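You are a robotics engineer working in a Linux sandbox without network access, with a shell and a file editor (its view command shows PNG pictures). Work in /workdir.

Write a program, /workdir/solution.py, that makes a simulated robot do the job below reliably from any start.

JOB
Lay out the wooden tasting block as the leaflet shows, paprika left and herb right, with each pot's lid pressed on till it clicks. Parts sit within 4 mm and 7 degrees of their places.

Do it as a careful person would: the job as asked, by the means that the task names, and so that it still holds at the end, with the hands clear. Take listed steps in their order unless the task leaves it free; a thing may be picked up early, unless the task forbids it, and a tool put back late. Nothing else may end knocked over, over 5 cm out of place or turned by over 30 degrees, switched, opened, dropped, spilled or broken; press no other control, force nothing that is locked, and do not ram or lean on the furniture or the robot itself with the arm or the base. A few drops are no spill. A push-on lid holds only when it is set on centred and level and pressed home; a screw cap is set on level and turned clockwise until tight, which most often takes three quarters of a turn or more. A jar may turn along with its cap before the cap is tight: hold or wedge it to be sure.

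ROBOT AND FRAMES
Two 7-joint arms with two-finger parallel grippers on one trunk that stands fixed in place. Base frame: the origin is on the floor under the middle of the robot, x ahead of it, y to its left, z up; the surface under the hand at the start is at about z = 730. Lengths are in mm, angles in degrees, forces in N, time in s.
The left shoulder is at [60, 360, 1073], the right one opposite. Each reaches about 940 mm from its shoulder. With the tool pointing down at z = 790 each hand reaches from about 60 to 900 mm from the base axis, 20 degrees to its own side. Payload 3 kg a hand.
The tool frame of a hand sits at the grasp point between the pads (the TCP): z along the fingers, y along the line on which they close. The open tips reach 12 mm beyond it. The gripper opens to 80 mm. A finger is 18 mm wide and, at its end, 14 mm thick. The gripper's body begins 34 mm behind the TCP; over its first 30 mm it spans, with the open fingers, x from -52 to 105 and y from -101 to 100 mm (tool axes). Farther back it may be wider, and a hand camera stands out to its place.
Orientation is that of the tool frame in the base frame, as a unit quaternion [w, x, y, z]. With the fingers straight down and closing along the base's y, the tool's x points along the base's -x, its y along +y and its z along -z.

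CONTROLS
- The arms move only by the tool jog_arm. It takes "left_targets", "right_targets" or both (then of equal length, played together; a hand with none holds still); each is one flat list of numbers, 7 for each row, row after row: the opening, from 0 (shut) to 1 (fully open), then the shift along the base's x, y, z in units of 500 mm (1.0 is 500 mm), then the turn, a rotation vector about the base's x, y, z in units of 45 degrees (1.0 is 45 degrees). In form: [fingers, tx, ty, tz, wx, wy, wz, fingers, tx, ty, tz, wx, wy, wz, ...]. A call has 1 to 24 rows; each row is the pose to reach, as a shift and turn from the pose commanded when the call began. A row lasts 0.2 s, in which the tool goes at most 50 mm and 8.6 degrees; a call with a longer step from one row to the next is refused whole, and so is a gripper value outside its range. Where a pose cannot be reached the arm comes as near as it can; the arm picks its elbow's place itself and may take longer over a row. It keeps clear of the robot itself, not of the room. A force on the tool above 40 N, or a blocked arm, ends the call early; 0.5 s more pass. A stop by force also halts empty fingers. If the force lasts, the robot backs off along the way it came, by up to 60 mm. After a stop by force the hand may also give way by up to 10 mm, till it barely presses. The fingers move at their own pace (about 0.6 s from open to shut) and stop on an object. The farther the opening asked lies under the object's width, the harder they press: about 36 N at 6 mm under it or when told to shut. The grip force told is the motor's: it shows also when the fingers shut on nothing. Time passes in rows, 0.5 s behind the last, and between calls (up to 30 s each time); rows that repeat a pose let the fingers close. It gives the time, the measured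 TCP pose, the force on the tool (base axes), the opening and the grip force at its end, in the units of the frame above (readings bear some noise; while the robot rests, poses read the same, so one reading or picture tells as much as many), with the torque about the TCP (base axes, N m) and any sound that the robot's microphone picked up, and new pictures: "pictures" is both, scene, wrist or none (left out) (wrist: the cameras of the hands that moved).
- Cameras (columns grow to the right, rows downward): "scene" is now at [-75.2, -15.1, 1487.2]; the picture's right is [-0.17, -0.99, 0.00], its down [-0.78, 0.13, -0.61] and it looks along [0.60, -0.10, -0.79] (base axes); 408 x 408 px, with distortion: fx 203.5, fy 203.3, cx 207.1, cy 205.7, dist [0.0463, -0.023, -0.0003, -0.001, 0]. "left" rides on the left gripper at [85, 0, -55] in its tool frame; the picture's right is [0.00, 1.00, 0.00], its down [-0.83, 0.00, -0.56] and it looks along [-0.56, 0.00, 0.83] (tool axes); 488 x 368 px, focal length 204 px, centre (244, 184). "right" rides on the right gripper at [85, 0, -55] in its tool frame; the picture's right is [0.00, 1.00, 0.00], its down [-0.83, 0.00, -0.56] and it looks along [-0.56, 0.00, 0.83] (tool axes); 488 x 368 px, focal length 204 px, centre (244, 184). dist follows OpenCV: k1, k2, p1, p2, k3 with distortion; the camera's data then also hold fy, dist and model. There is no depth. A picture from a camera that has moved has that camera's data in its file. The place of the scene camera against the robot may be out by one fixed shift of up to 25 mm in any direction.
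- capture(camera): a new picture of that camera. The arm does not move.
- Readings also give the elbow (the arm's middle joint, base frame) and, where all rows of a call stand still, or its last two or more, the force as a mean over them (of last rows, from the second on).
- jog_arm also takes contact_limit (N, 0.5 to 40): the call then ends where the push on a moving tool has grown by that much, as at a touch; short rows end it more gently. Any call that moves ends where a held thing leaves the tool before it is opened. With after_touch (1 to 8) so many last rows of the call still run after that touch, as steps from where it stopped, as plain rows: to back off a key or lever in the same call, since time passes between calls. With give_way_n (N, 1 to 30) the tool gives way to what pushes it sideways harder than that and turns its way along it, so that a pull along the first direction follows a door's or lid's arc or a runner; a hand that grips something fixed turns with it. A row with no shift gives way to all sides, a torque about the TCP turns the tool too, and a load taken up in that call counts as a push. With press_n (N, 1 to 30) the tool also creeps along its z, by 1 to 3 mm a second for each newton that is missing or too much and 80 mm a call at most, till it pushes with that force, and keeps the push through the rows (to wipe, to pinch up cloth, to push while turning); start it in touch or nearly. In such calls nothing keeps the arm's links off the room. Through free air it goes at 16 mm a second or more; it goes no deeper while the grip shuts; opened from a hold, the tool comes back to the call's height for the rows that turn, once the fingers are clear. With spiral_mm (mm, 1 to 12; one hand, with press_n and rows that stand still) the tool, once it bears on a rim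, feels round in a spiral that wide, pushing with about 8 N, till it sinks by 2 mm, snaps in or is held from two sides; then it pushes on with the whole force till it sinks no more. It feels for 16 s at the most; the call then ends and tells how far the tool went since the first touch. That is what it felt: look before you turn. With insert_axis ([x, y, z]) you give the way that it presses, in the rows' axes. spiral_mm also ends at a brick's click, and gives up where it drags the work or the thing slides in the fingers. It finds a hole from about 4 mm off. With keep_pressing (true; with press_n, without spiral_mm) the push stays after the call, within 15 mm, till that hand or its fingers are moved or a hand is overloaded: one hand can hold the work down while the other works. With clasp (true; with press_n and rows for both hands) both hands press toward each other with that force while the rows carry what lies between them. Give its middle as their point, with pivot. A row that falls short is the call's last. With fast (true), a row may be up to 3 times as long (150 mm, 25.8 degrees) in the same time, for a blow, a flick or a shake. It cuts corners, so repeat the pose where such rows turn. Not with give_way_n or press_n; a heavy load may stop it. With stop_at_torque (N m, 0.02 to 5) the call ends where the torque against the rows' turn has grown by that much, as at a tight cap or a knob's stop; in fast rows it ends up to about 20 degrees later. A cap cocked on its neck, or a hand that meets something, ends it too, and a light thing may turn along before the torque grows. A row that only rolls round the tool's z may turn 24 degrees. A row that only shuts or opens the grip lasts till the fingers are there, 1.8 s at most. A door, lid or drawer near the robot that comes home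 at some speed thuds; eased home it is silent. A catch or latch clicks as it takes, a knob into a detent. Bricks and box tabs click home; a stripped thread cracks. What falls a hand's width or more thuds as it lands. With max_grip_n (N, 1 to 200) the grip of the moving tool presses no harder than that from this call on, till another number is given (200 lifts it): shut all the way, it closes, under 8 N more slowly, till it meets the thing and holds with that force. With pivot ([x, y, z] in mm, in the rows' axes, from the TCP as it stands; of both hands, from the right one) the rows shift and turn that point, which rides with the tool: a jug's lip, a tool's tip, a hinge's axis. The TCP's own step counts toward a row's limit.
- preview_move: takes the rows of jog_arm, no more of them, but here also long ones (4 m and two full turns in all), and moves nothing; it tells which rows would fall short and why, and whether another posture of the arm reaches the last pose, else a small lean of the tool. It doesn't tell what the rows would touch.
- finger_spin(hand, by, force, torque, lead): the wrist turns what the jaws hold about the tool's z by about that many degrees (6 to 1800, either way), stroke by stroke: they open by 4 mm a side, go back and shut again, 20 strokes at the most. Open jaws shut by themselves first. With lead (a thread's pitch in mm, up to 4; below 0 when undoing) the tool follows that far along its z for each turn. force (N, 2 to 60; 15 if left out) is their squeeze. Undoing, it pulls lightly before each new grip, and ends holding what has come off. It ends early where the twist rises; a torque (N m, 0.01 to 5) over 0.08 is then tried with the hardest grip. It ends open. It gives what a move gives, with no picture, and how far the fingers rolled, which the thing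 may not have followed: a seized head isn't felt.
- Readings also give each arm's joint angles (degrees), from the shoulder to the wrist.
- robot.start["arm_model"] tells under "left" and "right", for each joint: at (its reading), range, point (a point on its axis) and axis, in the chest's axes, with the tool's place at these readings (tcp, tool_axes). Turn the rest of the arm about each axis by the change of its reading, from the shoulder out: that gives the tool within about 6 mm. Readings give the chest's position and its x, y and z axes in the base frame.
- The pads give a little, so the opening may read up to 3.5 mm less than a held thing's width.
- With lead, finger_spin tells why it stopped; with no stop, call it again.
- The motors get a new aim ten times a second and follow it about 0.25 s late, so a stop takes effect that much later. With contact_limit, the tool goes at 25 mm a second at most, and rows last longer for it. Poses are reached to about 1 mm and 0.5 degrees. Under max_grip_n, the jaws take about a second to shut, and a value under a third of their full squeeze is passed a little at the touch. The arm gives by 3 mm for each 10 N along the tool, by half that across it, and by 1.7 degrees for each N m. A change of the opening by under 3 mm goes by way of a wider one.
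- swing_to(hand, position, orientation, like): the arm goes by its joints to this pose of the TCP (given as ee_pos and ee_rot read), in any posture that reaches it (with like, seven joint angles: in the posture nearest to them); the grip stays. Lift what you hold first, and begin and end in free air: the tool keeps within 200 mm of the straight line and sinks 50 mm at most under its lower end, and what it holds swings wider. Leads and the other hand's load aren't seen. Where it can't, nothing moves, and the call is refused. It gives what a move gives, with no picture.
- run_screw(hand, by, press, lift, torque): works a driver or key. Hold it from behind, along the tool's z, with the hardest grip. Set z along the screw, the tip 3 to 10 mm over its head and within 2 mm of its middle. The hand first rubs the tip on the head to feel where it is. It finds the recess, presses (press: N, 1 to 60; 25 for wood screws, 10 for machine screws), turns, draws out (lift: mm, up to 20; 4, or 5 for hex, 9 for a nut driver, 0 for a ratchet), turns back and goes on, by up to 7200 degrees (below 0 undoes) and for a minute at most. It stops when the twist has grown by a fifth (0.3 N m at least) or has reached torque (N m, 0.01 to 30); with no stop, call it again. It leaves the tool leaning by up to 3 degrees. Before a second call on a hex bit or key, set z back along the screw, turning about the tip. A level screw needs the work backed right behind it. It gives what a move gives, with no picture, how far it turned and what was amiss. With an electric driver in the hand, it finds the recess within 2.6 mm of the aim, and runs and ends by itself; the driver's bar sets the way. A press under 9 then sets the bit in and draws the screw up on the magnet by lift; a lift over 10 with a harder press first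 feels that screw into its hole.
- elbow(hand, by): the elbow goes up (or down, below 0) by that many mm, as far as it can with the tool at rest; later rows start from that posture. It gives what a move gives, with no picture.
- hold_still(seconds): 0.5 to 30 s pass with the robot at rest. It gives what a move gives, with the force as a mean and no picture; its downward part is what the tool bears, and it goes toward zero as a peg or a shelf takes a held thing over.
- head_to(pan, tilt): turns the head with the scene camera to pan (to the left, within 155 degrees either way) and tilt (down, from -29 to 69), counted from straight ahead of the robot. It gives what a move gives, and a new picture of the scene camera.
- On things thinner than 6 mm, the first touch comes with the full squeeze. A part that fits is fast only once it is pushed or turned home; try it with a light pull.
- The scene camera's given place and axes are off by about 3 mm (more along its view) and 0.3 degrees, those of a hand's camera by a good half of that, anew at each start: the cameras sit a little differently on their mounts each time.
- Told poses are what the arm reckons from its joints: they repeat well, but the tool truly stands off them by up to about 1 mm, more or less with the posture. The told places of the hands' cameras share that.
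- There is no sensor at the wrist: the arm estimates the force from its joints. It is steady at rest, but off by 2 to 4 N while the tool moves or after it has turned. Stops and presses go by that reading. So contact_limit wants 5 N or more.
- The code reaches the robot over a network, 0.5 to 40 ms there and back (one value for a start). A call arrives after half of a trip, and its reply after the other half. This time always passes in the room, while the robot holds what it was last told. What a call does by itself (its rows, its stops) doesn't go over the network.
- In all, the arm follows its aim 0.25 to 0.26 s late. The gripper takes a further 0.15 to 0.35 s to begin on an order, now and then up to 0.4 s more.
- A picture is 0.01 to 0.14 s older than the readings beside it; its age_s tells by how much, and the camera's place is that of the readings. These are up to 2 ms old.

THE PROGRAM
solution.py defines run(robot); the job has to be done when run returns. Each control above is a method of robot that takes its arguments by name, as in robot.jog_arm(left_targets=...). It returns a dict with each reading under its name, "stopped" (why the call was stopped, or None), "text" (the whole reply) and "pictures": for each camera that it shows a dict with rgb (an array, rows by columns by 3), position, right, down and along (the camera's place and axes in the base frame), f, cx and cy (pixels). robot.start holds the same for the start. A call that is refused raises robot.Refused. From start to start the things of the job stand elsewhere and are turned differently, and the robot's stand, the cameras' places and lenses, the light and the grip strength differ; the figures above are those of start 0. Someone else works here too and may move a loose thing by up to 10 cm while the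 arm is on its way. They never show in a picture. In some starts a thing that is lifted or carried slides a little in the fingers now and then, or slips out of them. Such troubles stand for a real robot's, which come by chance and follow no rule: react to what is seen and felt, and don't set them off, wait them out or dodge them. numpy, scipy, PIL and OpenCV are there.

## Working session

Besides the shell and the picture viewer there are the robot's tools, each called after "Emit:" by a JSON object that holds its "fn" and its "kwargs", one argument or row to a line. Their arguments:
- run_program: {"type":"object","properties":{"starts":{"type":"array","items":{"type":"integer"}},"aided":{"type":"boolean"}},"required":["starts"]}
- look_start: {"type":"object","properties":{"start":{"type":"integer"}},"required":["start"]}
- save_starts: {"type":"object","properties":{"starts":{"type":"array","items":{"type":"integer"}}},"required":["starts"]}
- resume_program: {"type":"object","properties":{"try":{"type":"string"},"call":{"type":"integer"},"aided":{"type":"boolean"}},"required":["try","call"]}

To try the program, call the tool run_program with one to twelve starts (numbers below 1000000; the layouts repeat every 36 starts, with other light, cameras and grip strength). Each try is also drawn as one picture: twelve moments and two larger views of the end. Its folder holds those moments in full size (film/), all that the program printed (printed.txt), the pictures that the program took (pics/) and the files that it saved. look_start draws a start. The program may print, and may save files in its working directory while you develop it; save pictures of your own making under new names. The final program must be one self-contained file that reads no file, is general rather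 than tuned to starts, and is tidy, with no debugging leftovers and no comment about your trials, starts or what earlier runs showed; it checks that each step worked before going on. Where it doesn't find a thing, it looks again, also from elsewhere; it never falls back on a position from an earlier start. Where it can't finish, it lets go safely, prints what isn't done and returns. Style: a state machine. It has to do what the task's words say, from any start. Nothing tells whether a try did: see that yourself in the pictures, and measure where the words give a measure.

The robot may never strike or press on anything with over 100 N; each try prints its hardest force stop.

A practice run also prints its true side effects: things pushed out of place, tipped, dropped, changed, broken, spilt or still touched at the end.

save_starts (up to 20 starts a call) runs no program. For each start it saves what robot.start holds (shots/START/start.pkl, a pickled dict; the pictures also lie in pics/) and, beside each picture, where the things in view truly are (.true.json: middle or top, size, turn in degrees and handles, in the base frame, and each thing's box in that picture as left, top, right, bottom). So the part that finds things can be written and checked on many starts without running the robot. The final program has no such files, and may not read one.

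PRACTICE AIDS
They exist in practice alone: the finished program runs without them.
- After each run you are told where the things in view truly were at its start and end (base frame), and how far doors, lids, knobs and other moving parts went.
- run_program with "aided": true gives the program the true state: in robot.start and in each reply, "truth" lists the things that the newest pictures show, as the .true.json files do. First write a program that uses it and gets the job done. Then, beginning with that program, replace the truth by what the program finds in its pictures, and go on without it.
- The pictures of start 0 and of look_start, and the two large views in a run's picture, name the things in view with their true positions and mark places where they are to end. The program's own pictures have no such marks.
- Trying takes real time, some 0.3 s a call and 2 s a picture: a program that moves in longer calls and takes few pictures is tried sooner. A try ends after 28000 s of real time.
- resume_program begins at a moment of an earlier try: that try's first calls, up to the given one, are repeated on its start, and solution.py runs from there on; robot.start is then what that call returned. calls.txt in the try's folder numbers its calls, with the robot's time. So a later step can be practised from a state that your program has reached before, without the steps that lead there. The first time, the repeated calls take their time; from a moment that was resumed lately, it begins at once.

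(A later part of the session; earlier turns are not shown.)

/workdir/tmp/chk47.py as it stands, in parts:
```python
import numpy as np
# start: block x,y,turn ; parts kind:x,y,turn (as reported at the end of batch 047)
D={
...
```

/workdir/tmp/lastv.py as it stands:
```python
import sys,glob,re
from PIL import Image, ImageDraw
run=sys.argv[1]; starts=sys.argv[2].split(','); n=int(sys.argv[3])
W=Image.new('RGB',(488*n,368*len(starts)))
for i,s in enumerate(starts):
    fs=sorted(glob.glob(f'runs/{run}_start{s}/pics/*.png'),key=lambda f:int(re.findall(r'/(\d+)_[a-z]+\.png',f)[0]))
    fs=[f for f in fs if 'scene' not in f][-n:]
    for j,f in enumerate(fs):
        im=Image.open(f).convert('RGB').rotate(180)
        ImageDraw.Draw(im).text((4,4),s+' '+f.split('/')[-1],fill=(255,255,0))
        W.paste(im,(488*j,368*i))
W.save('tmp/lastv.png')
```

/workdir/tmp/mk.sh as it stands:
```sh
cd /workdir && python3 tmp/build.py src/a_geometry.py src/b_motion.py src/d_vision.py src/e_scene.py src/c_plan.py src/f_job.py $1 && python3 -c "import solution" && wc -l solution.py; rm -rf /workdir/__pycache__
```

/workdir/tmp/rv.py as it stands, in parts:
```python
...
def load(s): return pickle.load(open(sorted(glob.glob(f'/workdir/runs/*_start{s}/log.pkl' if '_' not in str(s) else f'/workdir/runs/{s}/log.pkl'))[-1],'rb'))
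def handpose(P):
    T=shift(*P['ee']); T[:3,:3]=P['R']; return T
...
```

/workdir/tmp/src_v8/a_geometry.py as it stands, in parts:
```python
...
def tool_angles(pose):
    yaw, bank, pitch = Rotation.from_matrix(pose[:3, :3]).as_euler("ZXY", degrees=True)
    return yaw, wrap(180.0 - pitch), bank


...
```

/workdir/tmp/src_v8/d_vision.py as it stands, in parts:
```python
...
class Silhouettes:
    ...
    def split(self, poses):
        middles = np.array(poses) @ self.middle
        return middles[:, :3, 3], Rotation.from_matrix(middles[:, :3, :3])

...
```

View /workdir/tmp/v.png

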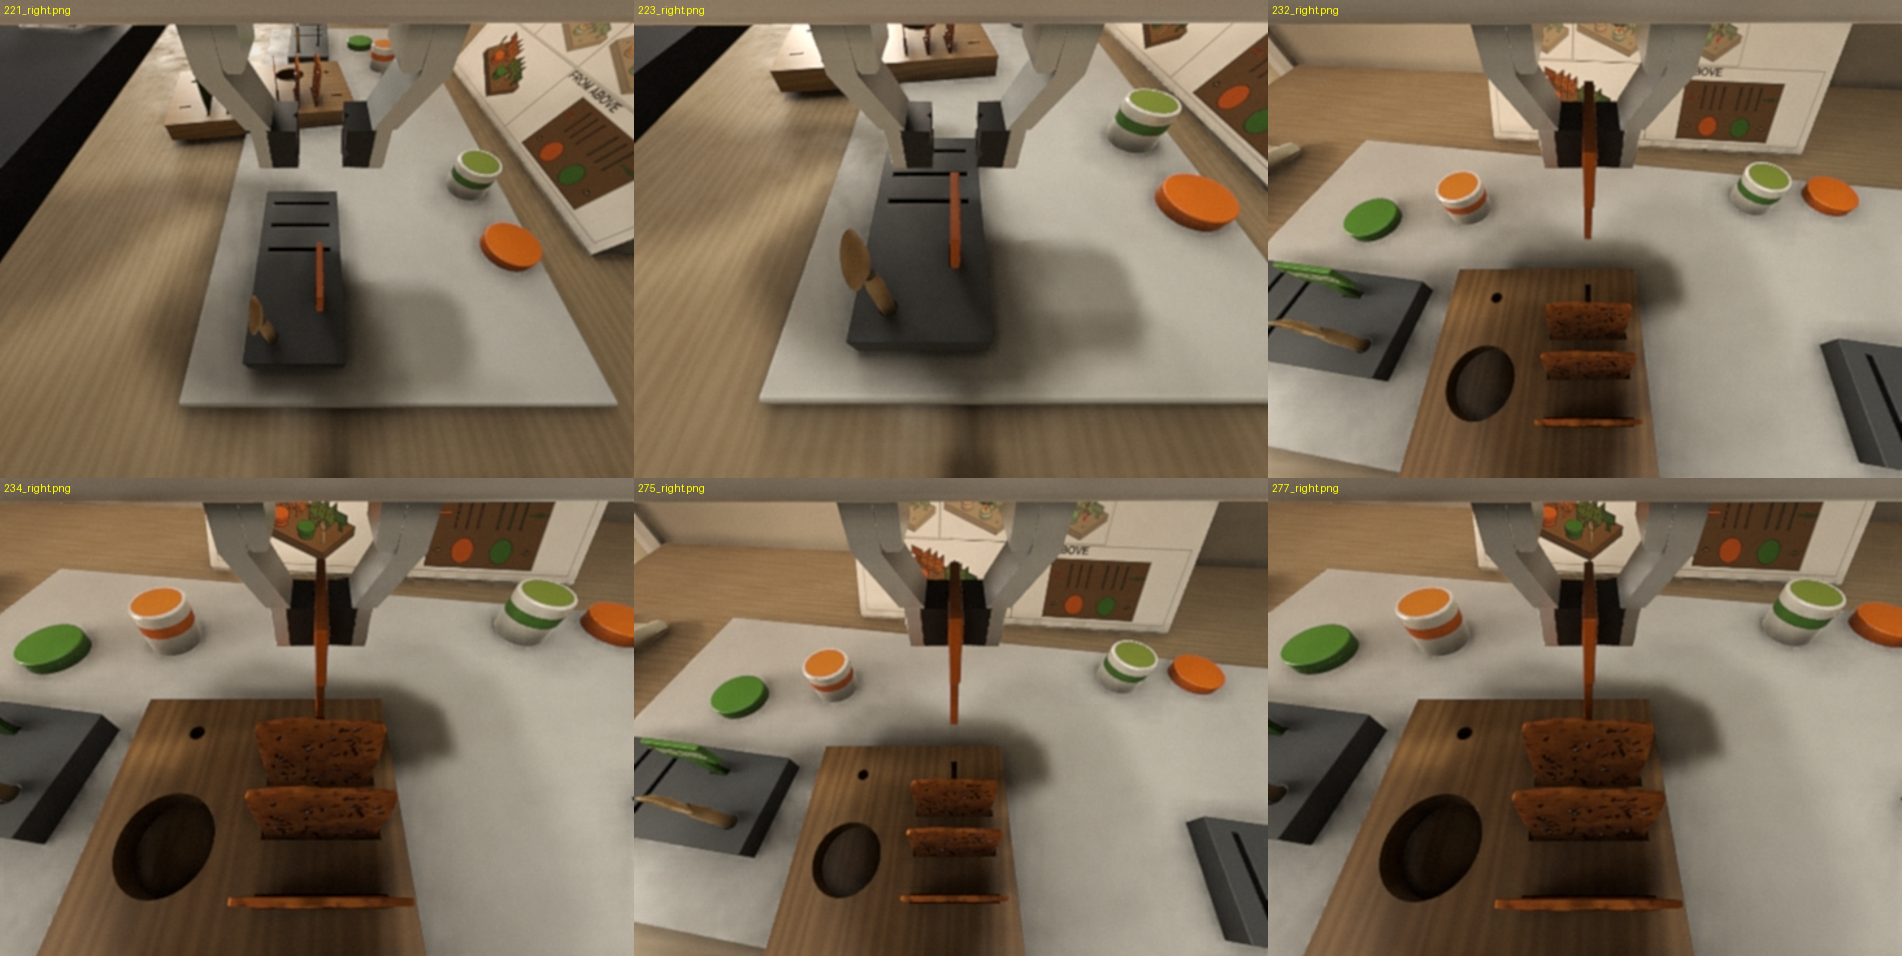

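```bash
cd /workdir; sh tmp/mk.sh tmp/dev.py
```

```text
2254 solution.py
```

Emit:
{"fn": "run_program", "kwargs": {
  "starts": [359],
  "aided": true
}}

```text
start 359: the program ran to its end; ended at 412 s after 290 calls; force stops 0; side effects: spice jar tipped; spice jar was pushed out of place; picture: runs/049_start359/film.png
truly, at the start (base frame, mm): tasting block middle [486.0, -46.0, 752.0], turned -175.0 degrees; paprika cracker middle [541.0, -276.0, 777.0], turned -93.0 degrees; paprika cracker middle [566.0, 195.0, 777.0], turned -93.0 degrees; paprika cracker middle [538.0, -332.0, 777.0], turned -93.0 degrees; paprika dip pot middle [692.0, 66.0, 759.0], turned -114.0 degrees; tasting spoon middle [542.0, 90.0, 785.0], turned -93.0 degrees; paprika sign middle [553.0, -378.0, 776.0], turned -93.0 degrees; herb cracker middle [568.0, 223.0, 777.0], turned -93.0 degrees; herb cracker middle [539.0, -304.0, 777.0], turned -93.0 degrees; herb cracker middle [565.0, 167.0, 777.0], turned -93.0 degrees; herb dip pot middle [733.0, -245.0, 759.0], turned 6.0 degrees; tasting spoon middle [515.0, -409.0, 785.0], turned -93.0 degrees; herb sign middle [580.0, 121.0, 776.0], turned -93.0 degrees; orange pot lid middle [743.0, -332.0, 746.0], turned 5.0 degrees; green pot lid middle [666.0, 161.0, 746.0], turned 146.0 degrees; slotted holder middle [564.0, 156.0, 750.0], turned -93.0 degrees
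truly, at the end (base frame, mm): tasting block middle [486.0, -46.0, 752.0], turned -175.0 degrees; paprika cracker middle [562.0, -73.0, 779.0], turned -175.0 degrees; paprika cracker middle [511.0, -78.0, 779.0], turned -174.0 degrees; paprika cracker middle [540.0, -76.0, 779.0], turned -175.0 degrees; paprika dip pot middle [692.0, 66.0, 759.0], turned -114.0 degrees; tasting spoon middle [542.0, 90.0, 785.0], turned -93.0 degrees; paprika sign middle [418.0, -364.0, 749.0], turned 177.0 degrees; herb cracker middle [470.0, -83.0, 779.0], turned -175.0 degrees; herb cracker middle [444.0, -85.0, 779.0], turned -175.0 degrees; herb cracker middle [415.0, -88.0, 779.0], turned -175.0 degrees; herb dip pot middle [733.0, -245.0, 759.0], turned 6.0 degrees; tasting spoon middle [515.0, -409.0, 785.0], turned -93.0 degrees; herb sign middle [580.0, 121.0, 776.0], turned -93.0 degrees; orange pot lid middle [743.0, -332.0, 746.0], turned 5.0 degrees; green pot lid middle [666.0, 161.0, 746.0], turned 146.0 degrees; slotted holder middle [537.0, -343.0, 750.0], turned -93.0 degrees
INSERT: the paprika sign did not go in
INSERT: the paprika sign did not go in
SEEK: the right hand cannot look there
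RECOVER: the right hand was stopped: stopped in row 6 (right hand): the arm was blocked (forearm on something outside); the commanded pose is now the measured one
RECOVER: the right hand was stopped: stopped in row 3 (right hand): the arm was blocked (forearm on something outside); the commanded pose is now the measured one
SEEK: the right hand cannot look there
SEEK: the right hand cannot look there
SEEK: the right hand cannot look there
SEEK: the right hand cannot look there
SEEK: the right hand cannot look there
SEEK: the right hand cannot look there
SEEK: the right hand cannot look there
SEEK: the right hand cannot look there
SEEK: the right hand cannot look there
SEEK: the right hand cannot look there
SEEK: the right hand cannot look there
SEEK: the right hand cannot look there
SEEK: the right hand cannot look there
SEEK: the right hand cannot look there
SEEK: the right hand cannot look there
SEEK: the right hand cannot look there
Not done: 1 x paprika sign, 1 x herb sign, 1 x paprika pot, 1 x herb pot, 1 x paprika lid, 1 x herb lid, 1 x paprika spoon, 1 x herb spoon
```

```bash
cd /workdir; grep -n "paprika sign" runs/049_start359/notes.txt | head -3; awk '/APPROACH paprika sign/{f=1} f' runs/049_start359/notes.txt | cut -c1-200 | head -90; cat tmp/rv.py | head -50; python3 - <<'EOF'
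import pickle,numpy as np
C=pickle.load(open('/workdir/runs/049_start359/calls.pkl','rb'))
for i,(n,k,r) in enumerate(C):
    if 186<=i<=212 or i>=272:
        if n=='capture': continue
        print(i+1,n,{a:b for a,b in k.items() if 'targets' not in a and a not in('orientation','hand')} if n!='swing_to' else np.round(k['like']),r.get('right_ee_pos'),r.get('right_wrist_force'),r.get('right_opening'),r.get('right_elbow'),np.round(r.get('right_joint angles',0)),(r.get('stopped')or'')[:70])
EOF
```

```text
106: 257.3 #186   plan paprika sign right cost 4 tilt 0 from (552.4 -377.6 744.0 y-93.1 l0.0) to block (595.9 -70.2 746.0 y-174.8 l0.0) spin 0 
127: 330.0 #235   SETBACK the paprika sign did not go in
130: 333.0 #237   plan paprika sign right cost 0 tilt -0 from (598.2 -70.2 853.9 y-174.8 l0.2) to block (595.6 -70.3 746.0 y-174.8 l0.0) spin 0 
import sys,glob,pickle,time; sys.path[:0]=['/workdir/src','/workdir/tmp']
from f_job import *
from types import SimpleNamespace as NS
from PIL import Image
from functools import lru_cache
np.set_printoptions(precision=2,suppress=True,linewidth=170)
@lru_cache(4)
def load(s): return pickle.load(open(sorted(glob.glob(f'/workdir/runs/*_start{s}/log.pkl' if '_' not in str(s) else f'/workdir/runs/{s}/log.pkl'))[-1],'rb'))
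def handpose(P):
    T=shift(*P['ee']); T[:3,:3]=P['R']; return T
def scene_at(P):
    S=Scene(); S.things=[Thing(k,f,p,None,bool(l or h)) for k,f,p,l,h,c in P['things']]
    for t,(k,f,p,l,h,c) in zip(S.things,P['things']):
        if c is not None: t.put_on(S.things[c],inverse(P['things'][c][2])@p)
    S.block=S.things[0] if S.things else None; S.board=S.things[1] if len(S.things)>1 else None
    return S
def mkview(P,mount=None):
    T=handpose(P); held=[Thing(k,f,p) for k,f,p,l,h,c in P['things'] if h]
    return View(P,NS(bias=P.get('bias',np.eye(4)),mount=P['mount'] if mount is None else mount,name=P['hand']),hand_solids(T,P['opening'])+[s for t in held for s in t.solids])
if 'hand_solids' not in globals():
    def hand_solids(T,op):
        lo,hi,n=gripper_boxes(op); return [(T,a-1,b+1) for a,b in zip(lo[:n+1],hi[:n+1])]
def draw(v,looks,pose,solids,sc=2,reach=1.5,im=None):
    im=cv2.resize(v.rgb.astype(np.uint8),None,fx=sc,fy=sc,interpolation=cv2.INTER_CUBIC) if im is None else np.ascontiguousarray(im[::-1,::-1])
    S=Sighting(looks,pose,[v],solids,reach); m,c=S.peaks()
    for p,o in zip(S.pixels,c&(np.abs(m)<0.8)): cv2.circle(im,tuple(int(round(x)) for x in (p+0.5)*sc-0.5),1,(0,255,255) if o else (255,0,255),-1)
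    return np.ascontiguousarray(im[::-1,::-1])
def save(ims,nc):
    while len(ims)%nc: ims.append(ims[0]*0)
    Image.fromarray(np.vstack([np.hstack(ims[i:i+nc]) for i in range(0,len(ims),nc)])).save('/workdir/tmp/v.png')
if __name__=='__main__':
    sc=float(sys.argv[1]); nc=int(sys.argv[2]); ims=[]
    for a in sys.argv[3:]:
        s,i,*kinds=a.split(':'); P=load(s)[int(i)]; v=mkview(P); S=scene_at(P); im=None
        for t in S.things:
            if t.kind in kinds and not t.lost: im=draw(v,t.looks,t.pose,S.solids(t),sc,im=im)
        if im is None: im=np.ascontiguousarray(cv2.resize(P['rgb'],None,fx=sc,fy=sc,interpolation=cv2.INTER_CUBIC)[::-1,::-1])
        cv2.putText(im,f"{s} {i} {P['tag']}",(5,15),0,0.5,(255,255,0),1); ims.append(im)
    save(ims,nc)
187 jog_arm {} [414.6, -87.0, 910.0] [-0.7, 0.7, -0.3] 16.0 [46.9, -218.0, 1367.1] [131.  22. -90. 145.  34.  40.  98.] 
188 swing_to [  74.   23.  -75.  137.   34.   42. -113.] [552.5, -377.4, 910.0] [8.7, 6.0, -4.2] 16.0 [176.0, -264.0, 1363.0] [  71.   19.  -72.  137.   29.   40. -110.] 
189 hold_still {'seconds': 0.5} [552.4, -377.5, 909.9] [8.6, 6.2, -4.3] 16.0 [176.0, -264.0, 1363.0] [  71.   19.  -72.  137.   29.   40. -110.] 
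191 jog_arm {} [552.6, -376.8, 845.5] [8.9, 6.4, -2.8] 16.0 [218.1, -239.2, 1332.1] [  58.   27.  -56.  136.   42.   35. -118.] 
193 jog_arm {} [552.6, -376.9, 830.5] [7.5, 6.2, -3.9] 16.0 [227.0, -235.8, 1323.9] [  55.   29.  -52.  136.   44.   34. -120.] 
194 jog_arm {'contact_limit': 8} [552.4, -377.2, 799.9] [-1.2, -0.5, 0.1] 16.0 [246.9, -226.8, 1305.9] [  51.   34.  -47.  134.   50.   32. -124.] 
195 jog_arm {'max_grip_n': 200} [552.4, -377.2, 799.9] [-1.4, -0.8, 0.8] 3.8 [246.9, -226.8, 1305.9] [  51.   34.  -47.  134.   50.   32. -124.] 
196 jog_arm {} [552.4, -377.0, 824.9] [-1.6, -0.3, -0.9] 3.8 [231.0, -234.0, 1320.9] [  54.   30.  -52.  136.   46.   34. -121.] 
197 jog_arm {} [552.2, -377.2, 909.4] [-2.8, -0.6, 1.2] 3.8 [176.0, -262.8, 1362.0] [  71.   20.  -72.  137.   30.   40. -110.] 
198 swing_to [ 72.  31. -47. 113.  30.  49.   4.] [595.5, -70.4, 910.2] [-4.7, -3.5, 1.8] 3.8 [186.1, -184.1, 1318.0] [ 70.  30. -44. 113.  28.  48.   5.] 
199 hold_still {'seconds': 0.5} [595.5, -70.3, 910.4] [-4.8, -4.3, 2.4] 3.8 [186.1, -184.1, 1318.0] [ 70.  30. -44. 113.  28.  48.   5.] 
201 jog_arm {} [596.0, -70.5, 844.1] [-3.0, -5.0, 1.1] 3.8 [207.0, -164.1, 1289.0] [ 65.  36. -38. 113.  33.  42.   2.] 
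203 jog_arm {} [595.9, -70.5, 844.0] [-2.8, -5.6, 0.6] 3.8 [207.0, -164.1, 1289.0] [ 65.  36. -38. 113.  33.  42.   2.] 
204 jog_arm {'contact_limit': 8} [595.3, -70.2, 819.8] [0.3, 1.4, 1.0] 3.8 [216.1, -158.0, 1276.8] [ 63.  39. -36. 112.  35.  40.   1.] stopped in row 12 (right hand): the force on the tool changed by as mu
205 jog_arm {} [595.6, -70.5, 842.2] [-2.0, 2.2, 1.0] 3.8 [209.0, -164.9, 1289.1] [ 64.  36. -37. 113.  32.  42.   2.] 
206 jog_arm {} [592.3, -73.9, 842.5] [-1.1, 1.8, 0.8] 3.8 [207.1, -167.0, 1292.1] [ 65.  36. -38. 114.  32.  41.   2.] 
207 jog_arm {'contact_limit': 8} [593.0, -73.6, 826.8] [0.5, 0.9, -0.8] 3.8 [213.1, -163.1, 1282.9] [ 63.  37. -36. 113.  34.  40.   2.] stopped in row 9 (right hand): the force on the tool changed by as muc
208 jog_arm {} [592.1, -74.1, 832.4] [0.4, -0.4, -0.1] 3.8 [211.0, -165.0, 1286.9] [ 64.  37. -36. 114.  33.  40.   2.] 
209 jog_arm {} [595.5, -70.2, 832.5] [-0.1, -0.4, 0.2] 3.8 [213.2, -163.0, 1285.1] [ 64.  37. -36. 112.  33.  41.   2.] 
210 jog_arm {'contact_limit': 8} [595.8, -70.5, 819.1] [0.1, 0.4, 0.8] 3.8 [218.0, -160.0, 1278.0] [ 62.  39. -35. 112.  34.  40.   2.] stopped in row 8 (right hand): the force on the tool changed by as muc
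211 jog_arm {} [595.7, -70.3, 831.9] [0.1, 2.0, 0.3] 3.8 [213.0, -163.9, 1284.9] [ 63.  37. -36. 112.  33.  41.   2.] 
212 jog_arm {} [595.0, -71.8, 831.6] [0.0, 2.8, 0.1] 3.8 [213.1, -165.0, 1284.9] [ 63.  37. -36. 113.  33.  41.   2.] 
213 jog_arm {'contact_limit': 8} [595.2, -71.5, 819.1] [-1.3, -0.4, -0.1] 3.8 [217.9, -161.8, 1279.0] [ 62.  38. -34. 112.  33.  40.   2.] stopped in row 7 (right hand): the force on the tool changed by as muc
273 jog_arm {} [598.3, -70.1, 827.6] [1.2, -1.6, 1.9] 3.8 [218.9, -167.0, 1282.8] [ 61.  37. -34. 112.  31.  40.   3.] 
274 jog_arm {'contact_limit': 8} [598.7, -69.3, 817.1] [-1.5, -1.2, -0.7] 3.8 [223.1, -164.9, 1278.2] [ 60.  38. -32. 112.  32.  39.   3.] stopped in row 7 (right hand): the force on the tool changed by as muc
275 jog_arm {} [598.4, -70.1, 827.2] [-1.6, -0.6, -3.0] 3.8 [219.9, -168.0, 1283.1] [ 61.  37. -33. 112.  31.  40.   3.] 
276 jog_arm {} [598.4, -70.2, 857.3] [-0.7, -0.6, -2.3] 3.8 [211.0, -178.0, 1299.0] [ 62.  34. -35. 113.  28.  42.   5.] 
277 jog_arm {} [597.9, -70.4, 909.6] [-1.5, -0.2, -2.5] 3.8 [195.1, -198.0, 1321.8] [ 64.  28. -38. 113.  23.  47.   8.] 
278 swing_to [ 130.   25. -118.  160.   36.   39.  -21.] [424.4, -328.0, 909.7] [-1.3, -0.3, -0.3] 3.8 [51.9, -227.0, 1371.2] [ 128.   27. -116.  160.   40.   40.  -23.] 
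279 swing_to [ 133.   27. -126.  164.   36.   39.  -26.] [399.5, -364.5, 909.9] [-0.8, 1.9, -0.9] 3.8 [37.9, -228.0, 1371.1] [ 131.   29. -123.  164.   39.   40.  -28.] 
280 hold_still {'seconds': 0.5} [399.7, -364.6, 910.2] [-2.0, 0.8, 0.2] 3.8 [37.9, -228.0, 1371.1] [ 130.   29. -123.  164.   39.   40.  -28.] 
281 jog_arm {} [399.5, -364.6, 861.4] [1.3, -0.3, -2.8] 3.8 [95.0, -269.0, 1385.0] [ 121.   16. -112.  165.   37.   26.  -26.] 
282 jog_arm {'contact_limit': 8} [400.2, -364.1, 783.5] [-3.7, -1.4, 0.3] 3.8 [198.2, -284.0, 1358.9] [ 46.  16. -33. 160.  52.  11. -38.] stopped in row 22 (right hand): the force on the tool changed by as mu
283 jog_arm {'max_grip_n': 200} [400.3, -364.1, 783.5] [-1.8, 0.1, 1.4] 15.7 [198.2, -284.0, 1358.9] [ 46.  16. -33. 160.  53.  11. -38.] 
284 jog_arm {} [400.2, -364.3, 828.5] [-3.4, -0.7, 0.5] 15.7 [142.0, -366.1, 1388.9] [ 76.  -1. -77. 166.  -3.  14.   2.] 
285 jog_arm {} [399.8, -364.6, 858.5] [-2.1, -0.7, 1.4] 15.7 [97.2, -447.2, 1386.0] [ 58. -16. -68. 165. -36.  25.  25.] 
286 jog_arm {} [399.8, -364.7, 891.5] [-3.5, 1.1, 1.3] 15.7 [55.9, -468.0, 1381.0] [ 48. -23. -57. 165. -36.  34.  25.] stopped in row 6 (right hand): the arm was blocked (forearm on somethi
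287 jog_arm {} [400.0, -364.9, 907.2] [-2.5, 0.2, 2.2] 15.7 [39.0, -467.1, 1381.1] [ 43. -25. -51. 165. -34.  37.  24.] stopped in row 3 (right hand): the arm was blocked (forearm on somethi
288 swing_to [ 129.   27. -125.  164.   37.   38.  -29.] [400.2, -382.0, 907.2] [-3.5, -0.6, 2.3] 15.7 [49.2, -227.0, 1371.0] [ 126.   29. -122.  164.   40.   40.  -31.] 
289 swing_to [ 102.   25. -118.  160.   37.   39.  -48.] [399.9, -500.5, 909.8] [-1.7, 1.8, 0.4] 15.7 [114.1, -243.0, 1373.1] [ 100.   26. -116.  159.   39.   39.  -50.] 
290 hold_still {'seconds': 0.5} [400.0, -500.1, 910.0] [-2.0, 0.9, 0.0] 15.7 [114.1, -242.0, 1373.0] [ 100.   26. -116.  159.   39.   39.  -50.] 
```

```bash
cd /workdir; sed -n '8,14p;96,175p' runs/049_start359/notes.txt | cut -c1-170; cd tmp; python3 - <<'EOF'
from rv import *
L=load('049_start359')
for i,P in enumerate(L):
    if 'sign' in P['tag']:
        print(i,P['tag'],P['ee'].round(1), tool_angles(handpose(P)))
        for x in P['truth']:
            if 'paprika sign' in x['name'] or 'block' in x['name'] or 'holder' in x['name']: print('    ',{k:v for k,v in x.items() if k in('name','centre','yaw','tilt','turn','yaw_deg')})
        print('    est',[(t[0],t[2][:3,3].round(1),round(float(np.degrees(np.arctan2(t[2][1,0],t[2][0,0]))),1)) for t in P['things'] if t[0] in('block','holder') or t[4]])
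print(L[-1]['truth'][0])
EOF
```

```text
  64.7 #48     board (624.6 -96.1 740.0 y-93.1 l0.0) 
  64.7 #48     holder (563.3 158.4 760.0 y-93.1 l0.0) 
  64.7 #48     holder (536.1 -342.0 760.0 y-93.1 l0.0) 
  64.7 #48     paprika lid (743.3 -330.7 740.0 y0.0 l0.0) 
  64.7 #48     herb lid (665.4 161.6 742.2 y-0.1 l4.7) 
  64.7 #48     paprika pot (692.3 66.8 740.0 y0.0 l0.0) 
  64.7 #48     herb pot (732.5 -244.8 740.0 y0.0 l0.0) 
 241.6 #174   held op 2.6
 241.6 #174 CARRY HERB CRACKER pic 36
 246.1 #178     fit block 1 n206 s0.82 l0.82 d0.11 a0.98 move -0.3 0.3 -0.05 (485.3 -45.4 764.0 y-174.9 l0.0)
 247.7 #180     fit block 2 n331 s0.84 l0.89 d0.08 a0.99 move 0.0 -0.1 -0.02 (485.2 -45.4 764.0 y-174.9 l0.0)
 247.7 #180 INSERT HERB CRACKER pic 38
 253.1 #182     touch 8 left -0.8 op 2.6
 253.1 #182 RELEASE HERB CRACKER pic 38
 255.9 #185     fit block 1 n133 s0.88 l0.88 d0.12 a1.00 move 0.0 -0.3 0.08 (485.2 -45.1 764.0 y-174.8 l0.0)
 255.9 #185     confirm herb cracker True 0.90
 257.3 #186 CHOOSE pic 39
 257.3 #186   plan paprika sign right cost 4 tilt 0 from (552.4 -377.6 744.0 y-93.1 l0.0) to block (595.9 -70.2 746.0 y-174.8 l0.0) spin 0 
 257.3 #186 APPROACH PAPRIKA SIGN pic 39
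 265.0 #190     fit holder 1 n131 s0.83 l0.83 d0.23 a1.00 move -0.6 0.1 0.04 (536.4 -342.1 760.0 y-93.0 l0.0)
 266.8 #192     fit holder 2 n200 s0.80 l0.74 d0.18 a1.00 move -0.0 -0.1 -0.01 (536.3 -342.0 760.0 y-93.0 l0.0)
 266.8 #192 GRASP PAPRIKA SIGN pic 41
 274.5 #197   held op 3.8
 274.5 #197 CARRY PAPRIKA SIGN pic 41
 279.0 #200     fit block 1 n135 s0.89 l0.89 d0.22 a0.99 move -0.0 0.5 0.18 (485.2 -45.5 764.0 y-174.7 l0.0)
 280.7 #202     fit block 2 n226 s0.87 l0.91 d0.17 a0.99 move 0.3 -0.3 -0.12 (484.9 -45.3 764.0 y-174.8 l0.0)
 280.7 #202 INSERT PAPRIKA SIGN pic 43
 284.8 #204     touch 8 left 17.8 op 3.8
 289.8 #207     touch 8 left 24.8 op 3.8
 294.0 #210     touch 8 left 17.1 op 3.8
 298.2 #213     touch 8 left 17.1 op 3.8
 302.6 #216     touch 8 left 17.5 op 3.8
 307.1 #219     touch 8 left 17.0 op 3.8
 311.3 #222     touch 8 left 16.7 op 3.8
 315.7 #225     touch 8 left 17.4 op 3.8
 320.2 #228     touch 8 left 17.5 op 3.8
 324.2 #231     touch 8 left 22.6 op 3.8
 328.7 #234     touch 8 left 15.5 op 3.8
 330.0 #235   SETBACK the paprika sign did not go in
 330.0 #235 RECOVER PAPRIKA SIGN pic 43
 333.0 #237 DIVERT PAPRIKA SIGN pic 43
 333.0 #237   plan paprika sign right cost 0 tilt -0 from (598.2 -70.2 853.9 y-174.8 l0.2) to block (595.6 -70.3 746.0 y-174.8 l0.0) spin 0 
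 333.0 #237 CARRY PAPRIKA SIGN pic 43
 334.9 #240     fit block 1 n134 s0.92 l0.92 d0.22 a0.99 move -0.4 0.1 0.06 (485.3 -45.4 764.0 y-174.7 l0.0)
 336.7 #242     fit block 2 n233 s0.90 l0.94 d0.16 a0.99 move 0.3 -0.2 -0.06 (484.9 -45.3 764.0 y-174.8 l0.0)
 336.7 #242 INSERT PAPRIKA SIGN pic 45
 341.1 #244     touch 8 left 15.9 op 3.8
 346.3 #247     touch 8 left 20.6 op 3.8
 350.0 #250     touch 8 left 16.1 op 3.8
 353.7 #253     touch 8 left 15.9 op 3.8
 357.5 #256     touch 8 left 18.7 op 3.8
 361.4 #259     touch 8 left 17.8 op 3.8
 365.3 #262     touch 8 left 15.1 op 3.8
 369.2 #265     touch 8 left 15.6 op 3.8
 373.3 #268     touch 8 left 15.9 op 3.8
 377.0 #271     touch 8 left 15.6 op 3.8
 381.0 #274     touch 8 left 15.1 op 3.8
 382.3 #275   SETBACK the paprika sign did not go in
 382.3 #275 RECOVER PAPRIKA SIGN pic 45
 385.6 #277 DIVERT PAPRIKA SIGN pic 45
 385.6 #277 SET_DOWN PAPRIKA SIGN pic 45
 397.1 #282     touch 8 left -2.5 op 3.8
 400.0 #284 CHOOSE pic 45
 400.0 #284 SEEK pic 45
 400.0 #284   SETBACK the right hand cannot look there
 400.0 #284 RECOVER PAPRIKA SIGN pic 45
 401.5 #286   STOPPED stopped in row 6 (right hand): the arm was blocked (forearm on something outside); the commanded pose is now the measured one
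 404.1 #286   SETBACK the right hand was stopped: stopped in row 6 (right hand): the arm was blocked (forearm on something outside); the commanded pose is now the measure
 404.1 #286 RECOVER PAPRIKA SIGN pic 45
 404.1 #287   STOPPED stopped in row 3 (right hand): the arm was blocked (forearm on something outside); the commanded pose is now the measured one
 406.1 #287   SETBACK the right hand was stopped: stopped in row 3 (right hand): the arm was blocked (forearm on something outside); the commanded pose is now the measure
 406.1 #287 RECOVER PAPRIKA SIGN pic 45
 406.1 #287 CHOOSE pic 45
 406.1 #287 SEEK pic 45
 406.1 #287   SETBACK the right hand cannot look there
 406.1 #287 RECOVER PAPRIKA SIGN pic 45
 406.1 #287 CHOOSE pic 45
 406.1 #287 SEEK pic 45
 406.1 #287   SETBACK the right hand cannot look there
 406.1 #287 RECOVER PAPRIKA SIGN pic 45
 406.1 #287 CHOOSE pic 45
 406.1 #287 SEEK pic 45
 406.1 #287   SETBACK the right hand cannot look there
 406.1 #287 RECOVER PAPRIKA SIGN pic 45
 406.1 #287 CHOOSE pic 45
 406.1 #287 SEEK pic 45
 406.1 #287   SETBACK the right hand cannot look there
39 approach paprika sign [ 552.4 -377.5  909.9] (np.float64(86.92120035118339), np.float64(0.16196433177918834), np.float64(0.004352642432079827))
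     {'name': 'tasting block', 'centre': [486.0, -46.0, 752.0], 'yaw': -175.0, 'tilt': 0}
     {'name': 'paprika sign', 'centre': [553.0, -378.0, 776.0], 'yaw': -93.0, 'tilt': 0}
     {'name': 'slotted holder', 'centre': [537.0, -343.0, 750.0], 'yaw': -93.0, 'tilt': 0}
    est [('block', array([485.2, -45.1, 764. ]), -174.8), ('holder', array([563.3, 156.7, 760. ]), -93.0), ('holder', array([ 536.3, -342.7,  760. ]), -93.1)]
40 approach paprika sign [ 552.6 -376.8  845.5] (np.float64(86.9213780697352), np.float64(0.24077011964220674), np.float64(0.08751079304764242))
     {'name': 'tasting block', 'centre': [486.0, -46.0, 752.0], 'yaw': -175.0, 'tilt': 0}
     {'name': 'paprika sign', 'centre': [553.0, -378.0, 776.0], 'yaw': -93.0, 'tilt': 0}
     {'name': 'slotted holder', 'centre': [537.0, -343.0, 750.0], 'yaw': -93.0, 'tilt': 0}
    est [('block', array([485.2, -45.1, 764. ]), -174.8), ('holder', array([563.3, 156.7, 760. ]), -93.0), ('holder', array([ 536.4, -342.1,  760. ]), -93.0)]
41 carry paprika sign [595.5 -70.3 910.4] (np.float64(5.1583001517676275), np.float64(-0.005156491229968196), np.float64(-0.11447395283185195))
     {'name': 'tasting block', 'centre': [486.0, -46.0, 752.0], 'yaw': -175.0, 'tilt': 0}
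     {'name': 'paprika sign', 'centre': [595.0, -71.0, 886.0], 'yaw': -175.0, 'tilt': 0}
    est [('block', array([485.2, -45.1, 764. ]), -174.8), ('holder', array([563.3, 156.7, 760. ]), -93.0), ('holder', array([ 536.3, -342. ,  760. ]), -93.0), ('sign', array([595.5, -70.4, 854.4]), -174.8)]
42 carry paprika sign [596.  -70.5 844.1] (np.float64(5.1583001517676275), np.float64(-0.005156491229968196), np.float64(-0.11447395283185195))
     {'name': 'tasting block', 'centre': [486.0, -46.0, 752.0], 'yaw': -175.0, 'tilt': 0}
     {'name': 'paprika sign', 'centre': [595.0, -71.0, 820.0], 'yaw': -175.0, 'tilt': 0}
    est [('block', array([485.2, -45.5, 764. ]), -174.7), ('holder', array([563.3, 156.7, 760. ]), -93.0), ('holder', array([ 536.3, -342. ,  760. ]), -93.0), ('sign', array([596. , -70.6, 788.1]), -174.8)]
43 carry paprika sign [595.9 -70.4 909.6] (np.float64(5.1583001517676275), np.float64(-0.005156491229968196), np.float64(-0.11447395283185195))
     {'name': 'tasting block', 'centre': [486.0, -46.0, 752.0], 'yaw': -175.0, 'tilt': 0}
     {'name': 'paprika sign', 'centre': [591.0, -71.0, 888.0], 'yaw': -175.0, 'tilt': 11}
    est [('block', array([484.9, -45.3, 764. ]), -174.8), ('holder', array([563.3, 156.7, 760. ]), -93.0), ('holder', array([ 536.3, -342. ,  760. ]), -93.0), ('sign', array([595.9, -70.5, 853.6]), -174.8)]
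44 carry paprika sign [596.1 -70.3 843.7] (np.float64(5.1583001517676275), np.float64(-0.005156491229968196), np.float64(-0.11447395283185195))
     {'name': 'tasting block', 'centre': [486.0, -46.0, 752.0], 'yaw': -175.0, 'tilt': 0}
     {'name': 'paprika sign', 'centre': [591.0, -71.0, 822.0], 'yaw': -175.0, 'tilt': 11}
    est [('block', array([485.3, -45.4, 764. ]), -174.7), ('holder', array([563.3, 156.7, 760. ]), -93.0), ('holder', array([ 536.3, -342. ,  760. ]), -93.0), ('sign', array([596.1, -70.4, 787.7]), -174.8)]
{'name': 'tasting block', 'centre': [486.0, -46.0, 752.0], 'size': [260.0, 150.0, 24.0], 'yaw': -175.0, 'tilt': 0, 'foot_top_z': [740.0, 764.0]}
```

```bash
cd /workdir; python3 - <<'EOF'
import pickle,glob,numpy as np,collections
rows=[]
for f in sorted(glob.glob('runs/*/calls.pkl')):
    run=f.split('/')[1]
    if int(run[:3])<25: continue
    try: C=pickle.load(open(f,'rb'))
    except Exception: continue
    for i,(n,k,r) in enumerate(C):
        if n!='jog_arm' or i<14: continue
        for h in('left','right'):
            if h+'_targets' in k and np.abs(np.reshape(k[h+'_targets'],(-1,7))[:,1:4]).max()>0.01:
                J=r[h+'_joint angles']; rows.append((J[3],abs(r[h+'_elbow'][1]),J[5],J[1],np.hypot(r[h+'_ee_pos'][0]-60,abs(r[h+'_ee_pos'][1])-360 if (r[h+'_ee_pos'][1]>0)==(h=='left') else abs(r[h+'_ee_pos'][1])+360),run,h,i))
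A=np.array([r[:5] for r in rows]); print(len(A))
for lo in range(100,170,5):
    m=(A[:,0]>=lo)&(A[:,0]<lo+5)
    if m.any(): print(lo,m.sum(),'elbow|y| max %.0f p95 %.0f'%(A[m,1].max(),np.percentile(A[m,1],95)),'j6 min %.0f'%A[m,2].min(),'j2 min %.0f'%A[m,3].min(),'dist %.0f-%.0f'%(A[m,4].min(),A[m,4].max()))
print(collections.Counter((r[5],r[6]) for r in rows if r[0]>150))
print([(r[5],r[6],r[7],round(r[0]),round(r[1])) for r in rows if r[1]>360][:30])
st=pickle.load(open(glob.glob('shots/*/start.pkl')[0],'rb')); print(st['arm_model']['right']['range'])
EOF
```

```text
14658
100 1046 elbow|y| max 331 p95 310 j6 min 2 j2 min 31 dist 523-742
105 1251 elbow|y| max 330 p95 301 j6 min 3 j2 min 28 dist 514-706
110 1330 elbow|y| max 332 p95 295 j6 min 6 j2 min 25 dist 578-689
115 815 elbow|y| max 326 p95 286 j6 min 8 j2 min 19 dist 517-667
120 987 elbow|y| max 322 p95 289 j6 min 11 j2 min 18 dist 518-632
125 534 elbow|y| max 301 p95 271 j6 min 13 j2 min 11 dist 507-585
130 553 elbow|y| max 379 p95 264 j6 min -3 j2 min -9 dist 482-595
135 479 elbow|y| max 411 p95 263 j6 min 6 j2 min -17 dist 426-593
140 252 elbow|y| max 416 p95 273 j6 min 21 j2 min -17 dist 410-561
145 98 elbow|y| max 439 p95 264 j6 min 17 j2 min -22 dist 385-536
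150 22 elbow|y| max 253 p95 249 j6 min 20 j2 min 18 dist 398-510
155 8 elbow|y| max 284 p95 283 j6 min 12 j2 min 13 dist 367-394
160 8 elbow|y| max 468 p95 468 j6 min 11 j2 min -25 dist 340-404
165 3 elbow|y| max 447 p95 439 j6 min 14 j2 min -16 dist 340-340
Counter({('036_start219', 'right'): 14, ('049_start359', 'right'): 6, ('041_start229', 'right'): 5, ('029_start279', 'right'): 3, ('040_start229', 'right'): 3, ('030_start297', 'right'): 2, ('030_start287', 'right'): 1, ('031_start287', 'right'): 1, ('033_start287', 'right'): 1, ('034_start250', 'right'): 1, ('035_start222', 'right'): 1, ('036_start221', 'left'): 1, ('040_start228', 'right'): 1, ('046_start287', 'right'): 1})
[('025_start22', 'right', 314, 59, 397), ('025_start22', 'right', 316, 58, 399), ('025_start22', 'right', 317, 56, 402), ('025_start22', 'right', 319, 58, 400), ('025_start22', 'right', 320, 60, 395), ('025_start22', 'right', 321, 28, 430), ('025_start22', 'right', 333, 66, 376), ('025_start22', 'right', 335, 65, 378), ('025_start22', 'right', 336, 63, 381), ('025_start22', 'right', 338, 65, 379), ('025_start22', 'right', 339, 68, 371), ('025_start7', 'right', 410, 146, 423), ('026_start271', 'right', 251, 69, 389), ('026_start271', 'right', 253, 68, 390), ('026_start271', 'right', 254, 66, 393), ('026_start271', 'right', 256, 68, 391), ('026_start271', 'right', 257, 70, 384), ('027_start252', 'right', 257, 60, 386), ('027_start252', 'right', 259, 59, 387), ('027_start252', 'right', 260, 56, 391), ('027_start252', 'right', 262, 59, 388), ('027_start252', 'right', 263, 63, 383), ('027_start261', 'right', 258, 72, 383), ('027_start261', 'right', 260, 72, 381), ('027_start261', 'right', 261, 69, 385), ('027_start261', 'right', 263, 72, 382), ('027_start261', 'right', 264, 74, 380), ('028_start268',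 'right', 251, 65, 385), ('028_start268', 'right', 253, 64, 386), ('028_start268', 'right', 254, 60, 391)]
[[-164.0, 164.0], [-99.0, 99.0], [-164.0, 164.0], [6.0, 174.0], [-164.0, 164.0], [-33.0, 179.0], [-209.0, 119.0]]
```

```bash
cd /workdir; python3 - <<'EOF'
import re
s=open('tmp/chk47.py').read()
D='''D={
330:"571 -116 169|pc 613 -158 169|pc 587 -154 170|pc 637 -162 170|pp 622 -86|sp 681 -97 169|ps 671 -169 170|hc 544 -145 169|hc 518 -140 170|hc 493 -136 169|hp 535 -71|pl 622 -86|hl 535 -71",
331:"541 -113 72|pc 502 -123 72|pc 485 -173 72|pc 494 -147 72|pp 563 -167|sp 545 -223 72|ps 475 -205 72|hc 516 -82 72|hc 524 -57 72|hc 533 -32 72|sp 611 -26 71|hs 542 2 72|pl 563 -167|hl 592 -83",
332:"571 -159 -61|pc 592 -122 -61|pc 565 -77 -61|pc 579 -99 -61|pp 517 -137|sp 488 -86 -61|ps 550 -46 -61|hc 613 -161 -61|hc 625 -183 -61|hc 637 -206 -61|hp 561 -217|sp 588 -268 -61|hs 654 -237 -61|pl 517 -137|hl 561 -217",
333:"675 -112 -57|pc 692 -75 -57|pc 664 -32 -57|pc 678 -54 -57|pp 619 -95|sp 586 -46 -57|ps 645 -2 -57|hc 745 -156 -57|hc 716 -112 -57|hc 731 -134 -57|hp 669 -171|sp 701 -220 -57|hs 764 -183 -57|pl 619 -95|hl 669 -171",
334:"705 -87 16|pc 674 -61 16|pc 623 -72 15|pc 649 -67 16|pp 672 -137|sp 816 -96 15|hc 716 -47 15|hc 742 -41 15|hc 766 -33 15|hp 759 -112|sp 615 -152 16|hs 800 -24 15|pl 672 -137|hl 759 -112",
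335:"677 -67 -87|pc 711 -44 -87|pc 708 8 -87|pc 710 -18 -87|pp 636 -25|sp 634 35 -87|ps 708 42 -88|hc 715 -114 -87|hc 714 -88 -87|hc 715 -140 -87|hp 641 -115|sp 644 -173 -87|hs 716 -173 -88|pl 636 -25|hl 641 -115",
336:"755 -110 -90|pc 791 -88 -90|pc 791 -36 -90|pc 790 -62 -90|pp 717 -65|sp 717 -6 -91|ps 790 -1 -90|hc 789 -186 -90|hc 790 -132 -90|hc 789 -157 -90|hp 718 -156|sp 717 -214 -90|hs 790 -218 -90|pl 717 -65|hl 718 -156",
337:"565 -125 144|pc 582 -182 144|pc 562 -165 144|pc 602 -197 144|pp 624 -120|sp 671 -156 143|ps 630 -216 144|hc 525 -140 144|hc 483 -109 144|hc 504 -125 144|hp 552 -67|hs 456 -89 144|pl 624 -120|hl 552 -67",
338:"718 -84 -175|pc 744 -116 -175|pc 795 -112 -175|pc 770 -113 -175|pp 761 -42|sp 818 -36 -175|ps 829 -109 -175|hc 673 -124 -175|hc 700 -120 -175|hc 648 -125 -175|hp 671 -50|hs 614 -127 -175|pl 761 -42|hl 671 -50",
339:"705 -96 -92|pc 741 -74 -92|pc 743 -23 -92|pc 742 -49 -92|pp 670 -48|sp 671 9 -92|ps 744 12 -92|hc 738 -170 -92|hc 740 -118 -92|hc 738 -144 -92|hp 667 -138|sp 664 -199 -92|hs 736 -206 -92|pl 670 -48|hl 667 -138",
340:"660 -223 -35|pc 662 -181 -35|pc 619 -151 -35|pc 640 -166 -35|pp 600 -229|sp 724 -315 -35|ps 592 -133 -35|hc 698 -207 -35|hc 719 -221 -35|hc 740 -236 -35|hp 675 -279|sp 554 -195 -35|hs 768 -256 -35|pl 600 -229|hl 675 -279"}
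'''
open('tmp/chk_tail.py','w').write('import numpy as np\n'+s[s.index("G={"):])
exec(D+open('tmp/chk_tail.py').read())
EOF
python3 tmp/lastv.py 048 330,331,334,337,338 3
```

```text
330 max off 2.5 mm, 1 deg unlisted: [('hs', (108, 35)), ('sp', (104, -38))]
331 max off 2.4 mm, 1 deg unlisted: [('hp', (45, -38))]
332 max off 1.7 mm, 0 deg unlisted: []
333 max off 1.5 mm, 0 deg unlisted: []
334 max off 2.1 mm, 1 deg unlisted: [('ps', (-108, 35))]
335 max off 1.8 mm, 1 deg unlisted: []
336 max off 2.2 mm, 1 deg unlisted: []
337 max off 2.3 mm, 1 deg unlisted: [('sp', (104, -38))]
338 max off 2.0 mm, 0 deg unlisted: [('sp', (104, -38))]
339 max off 2.3 mm, 0 deg unlisted: []
340 max off 1.5 mm, 0 deg unlisted: []
```

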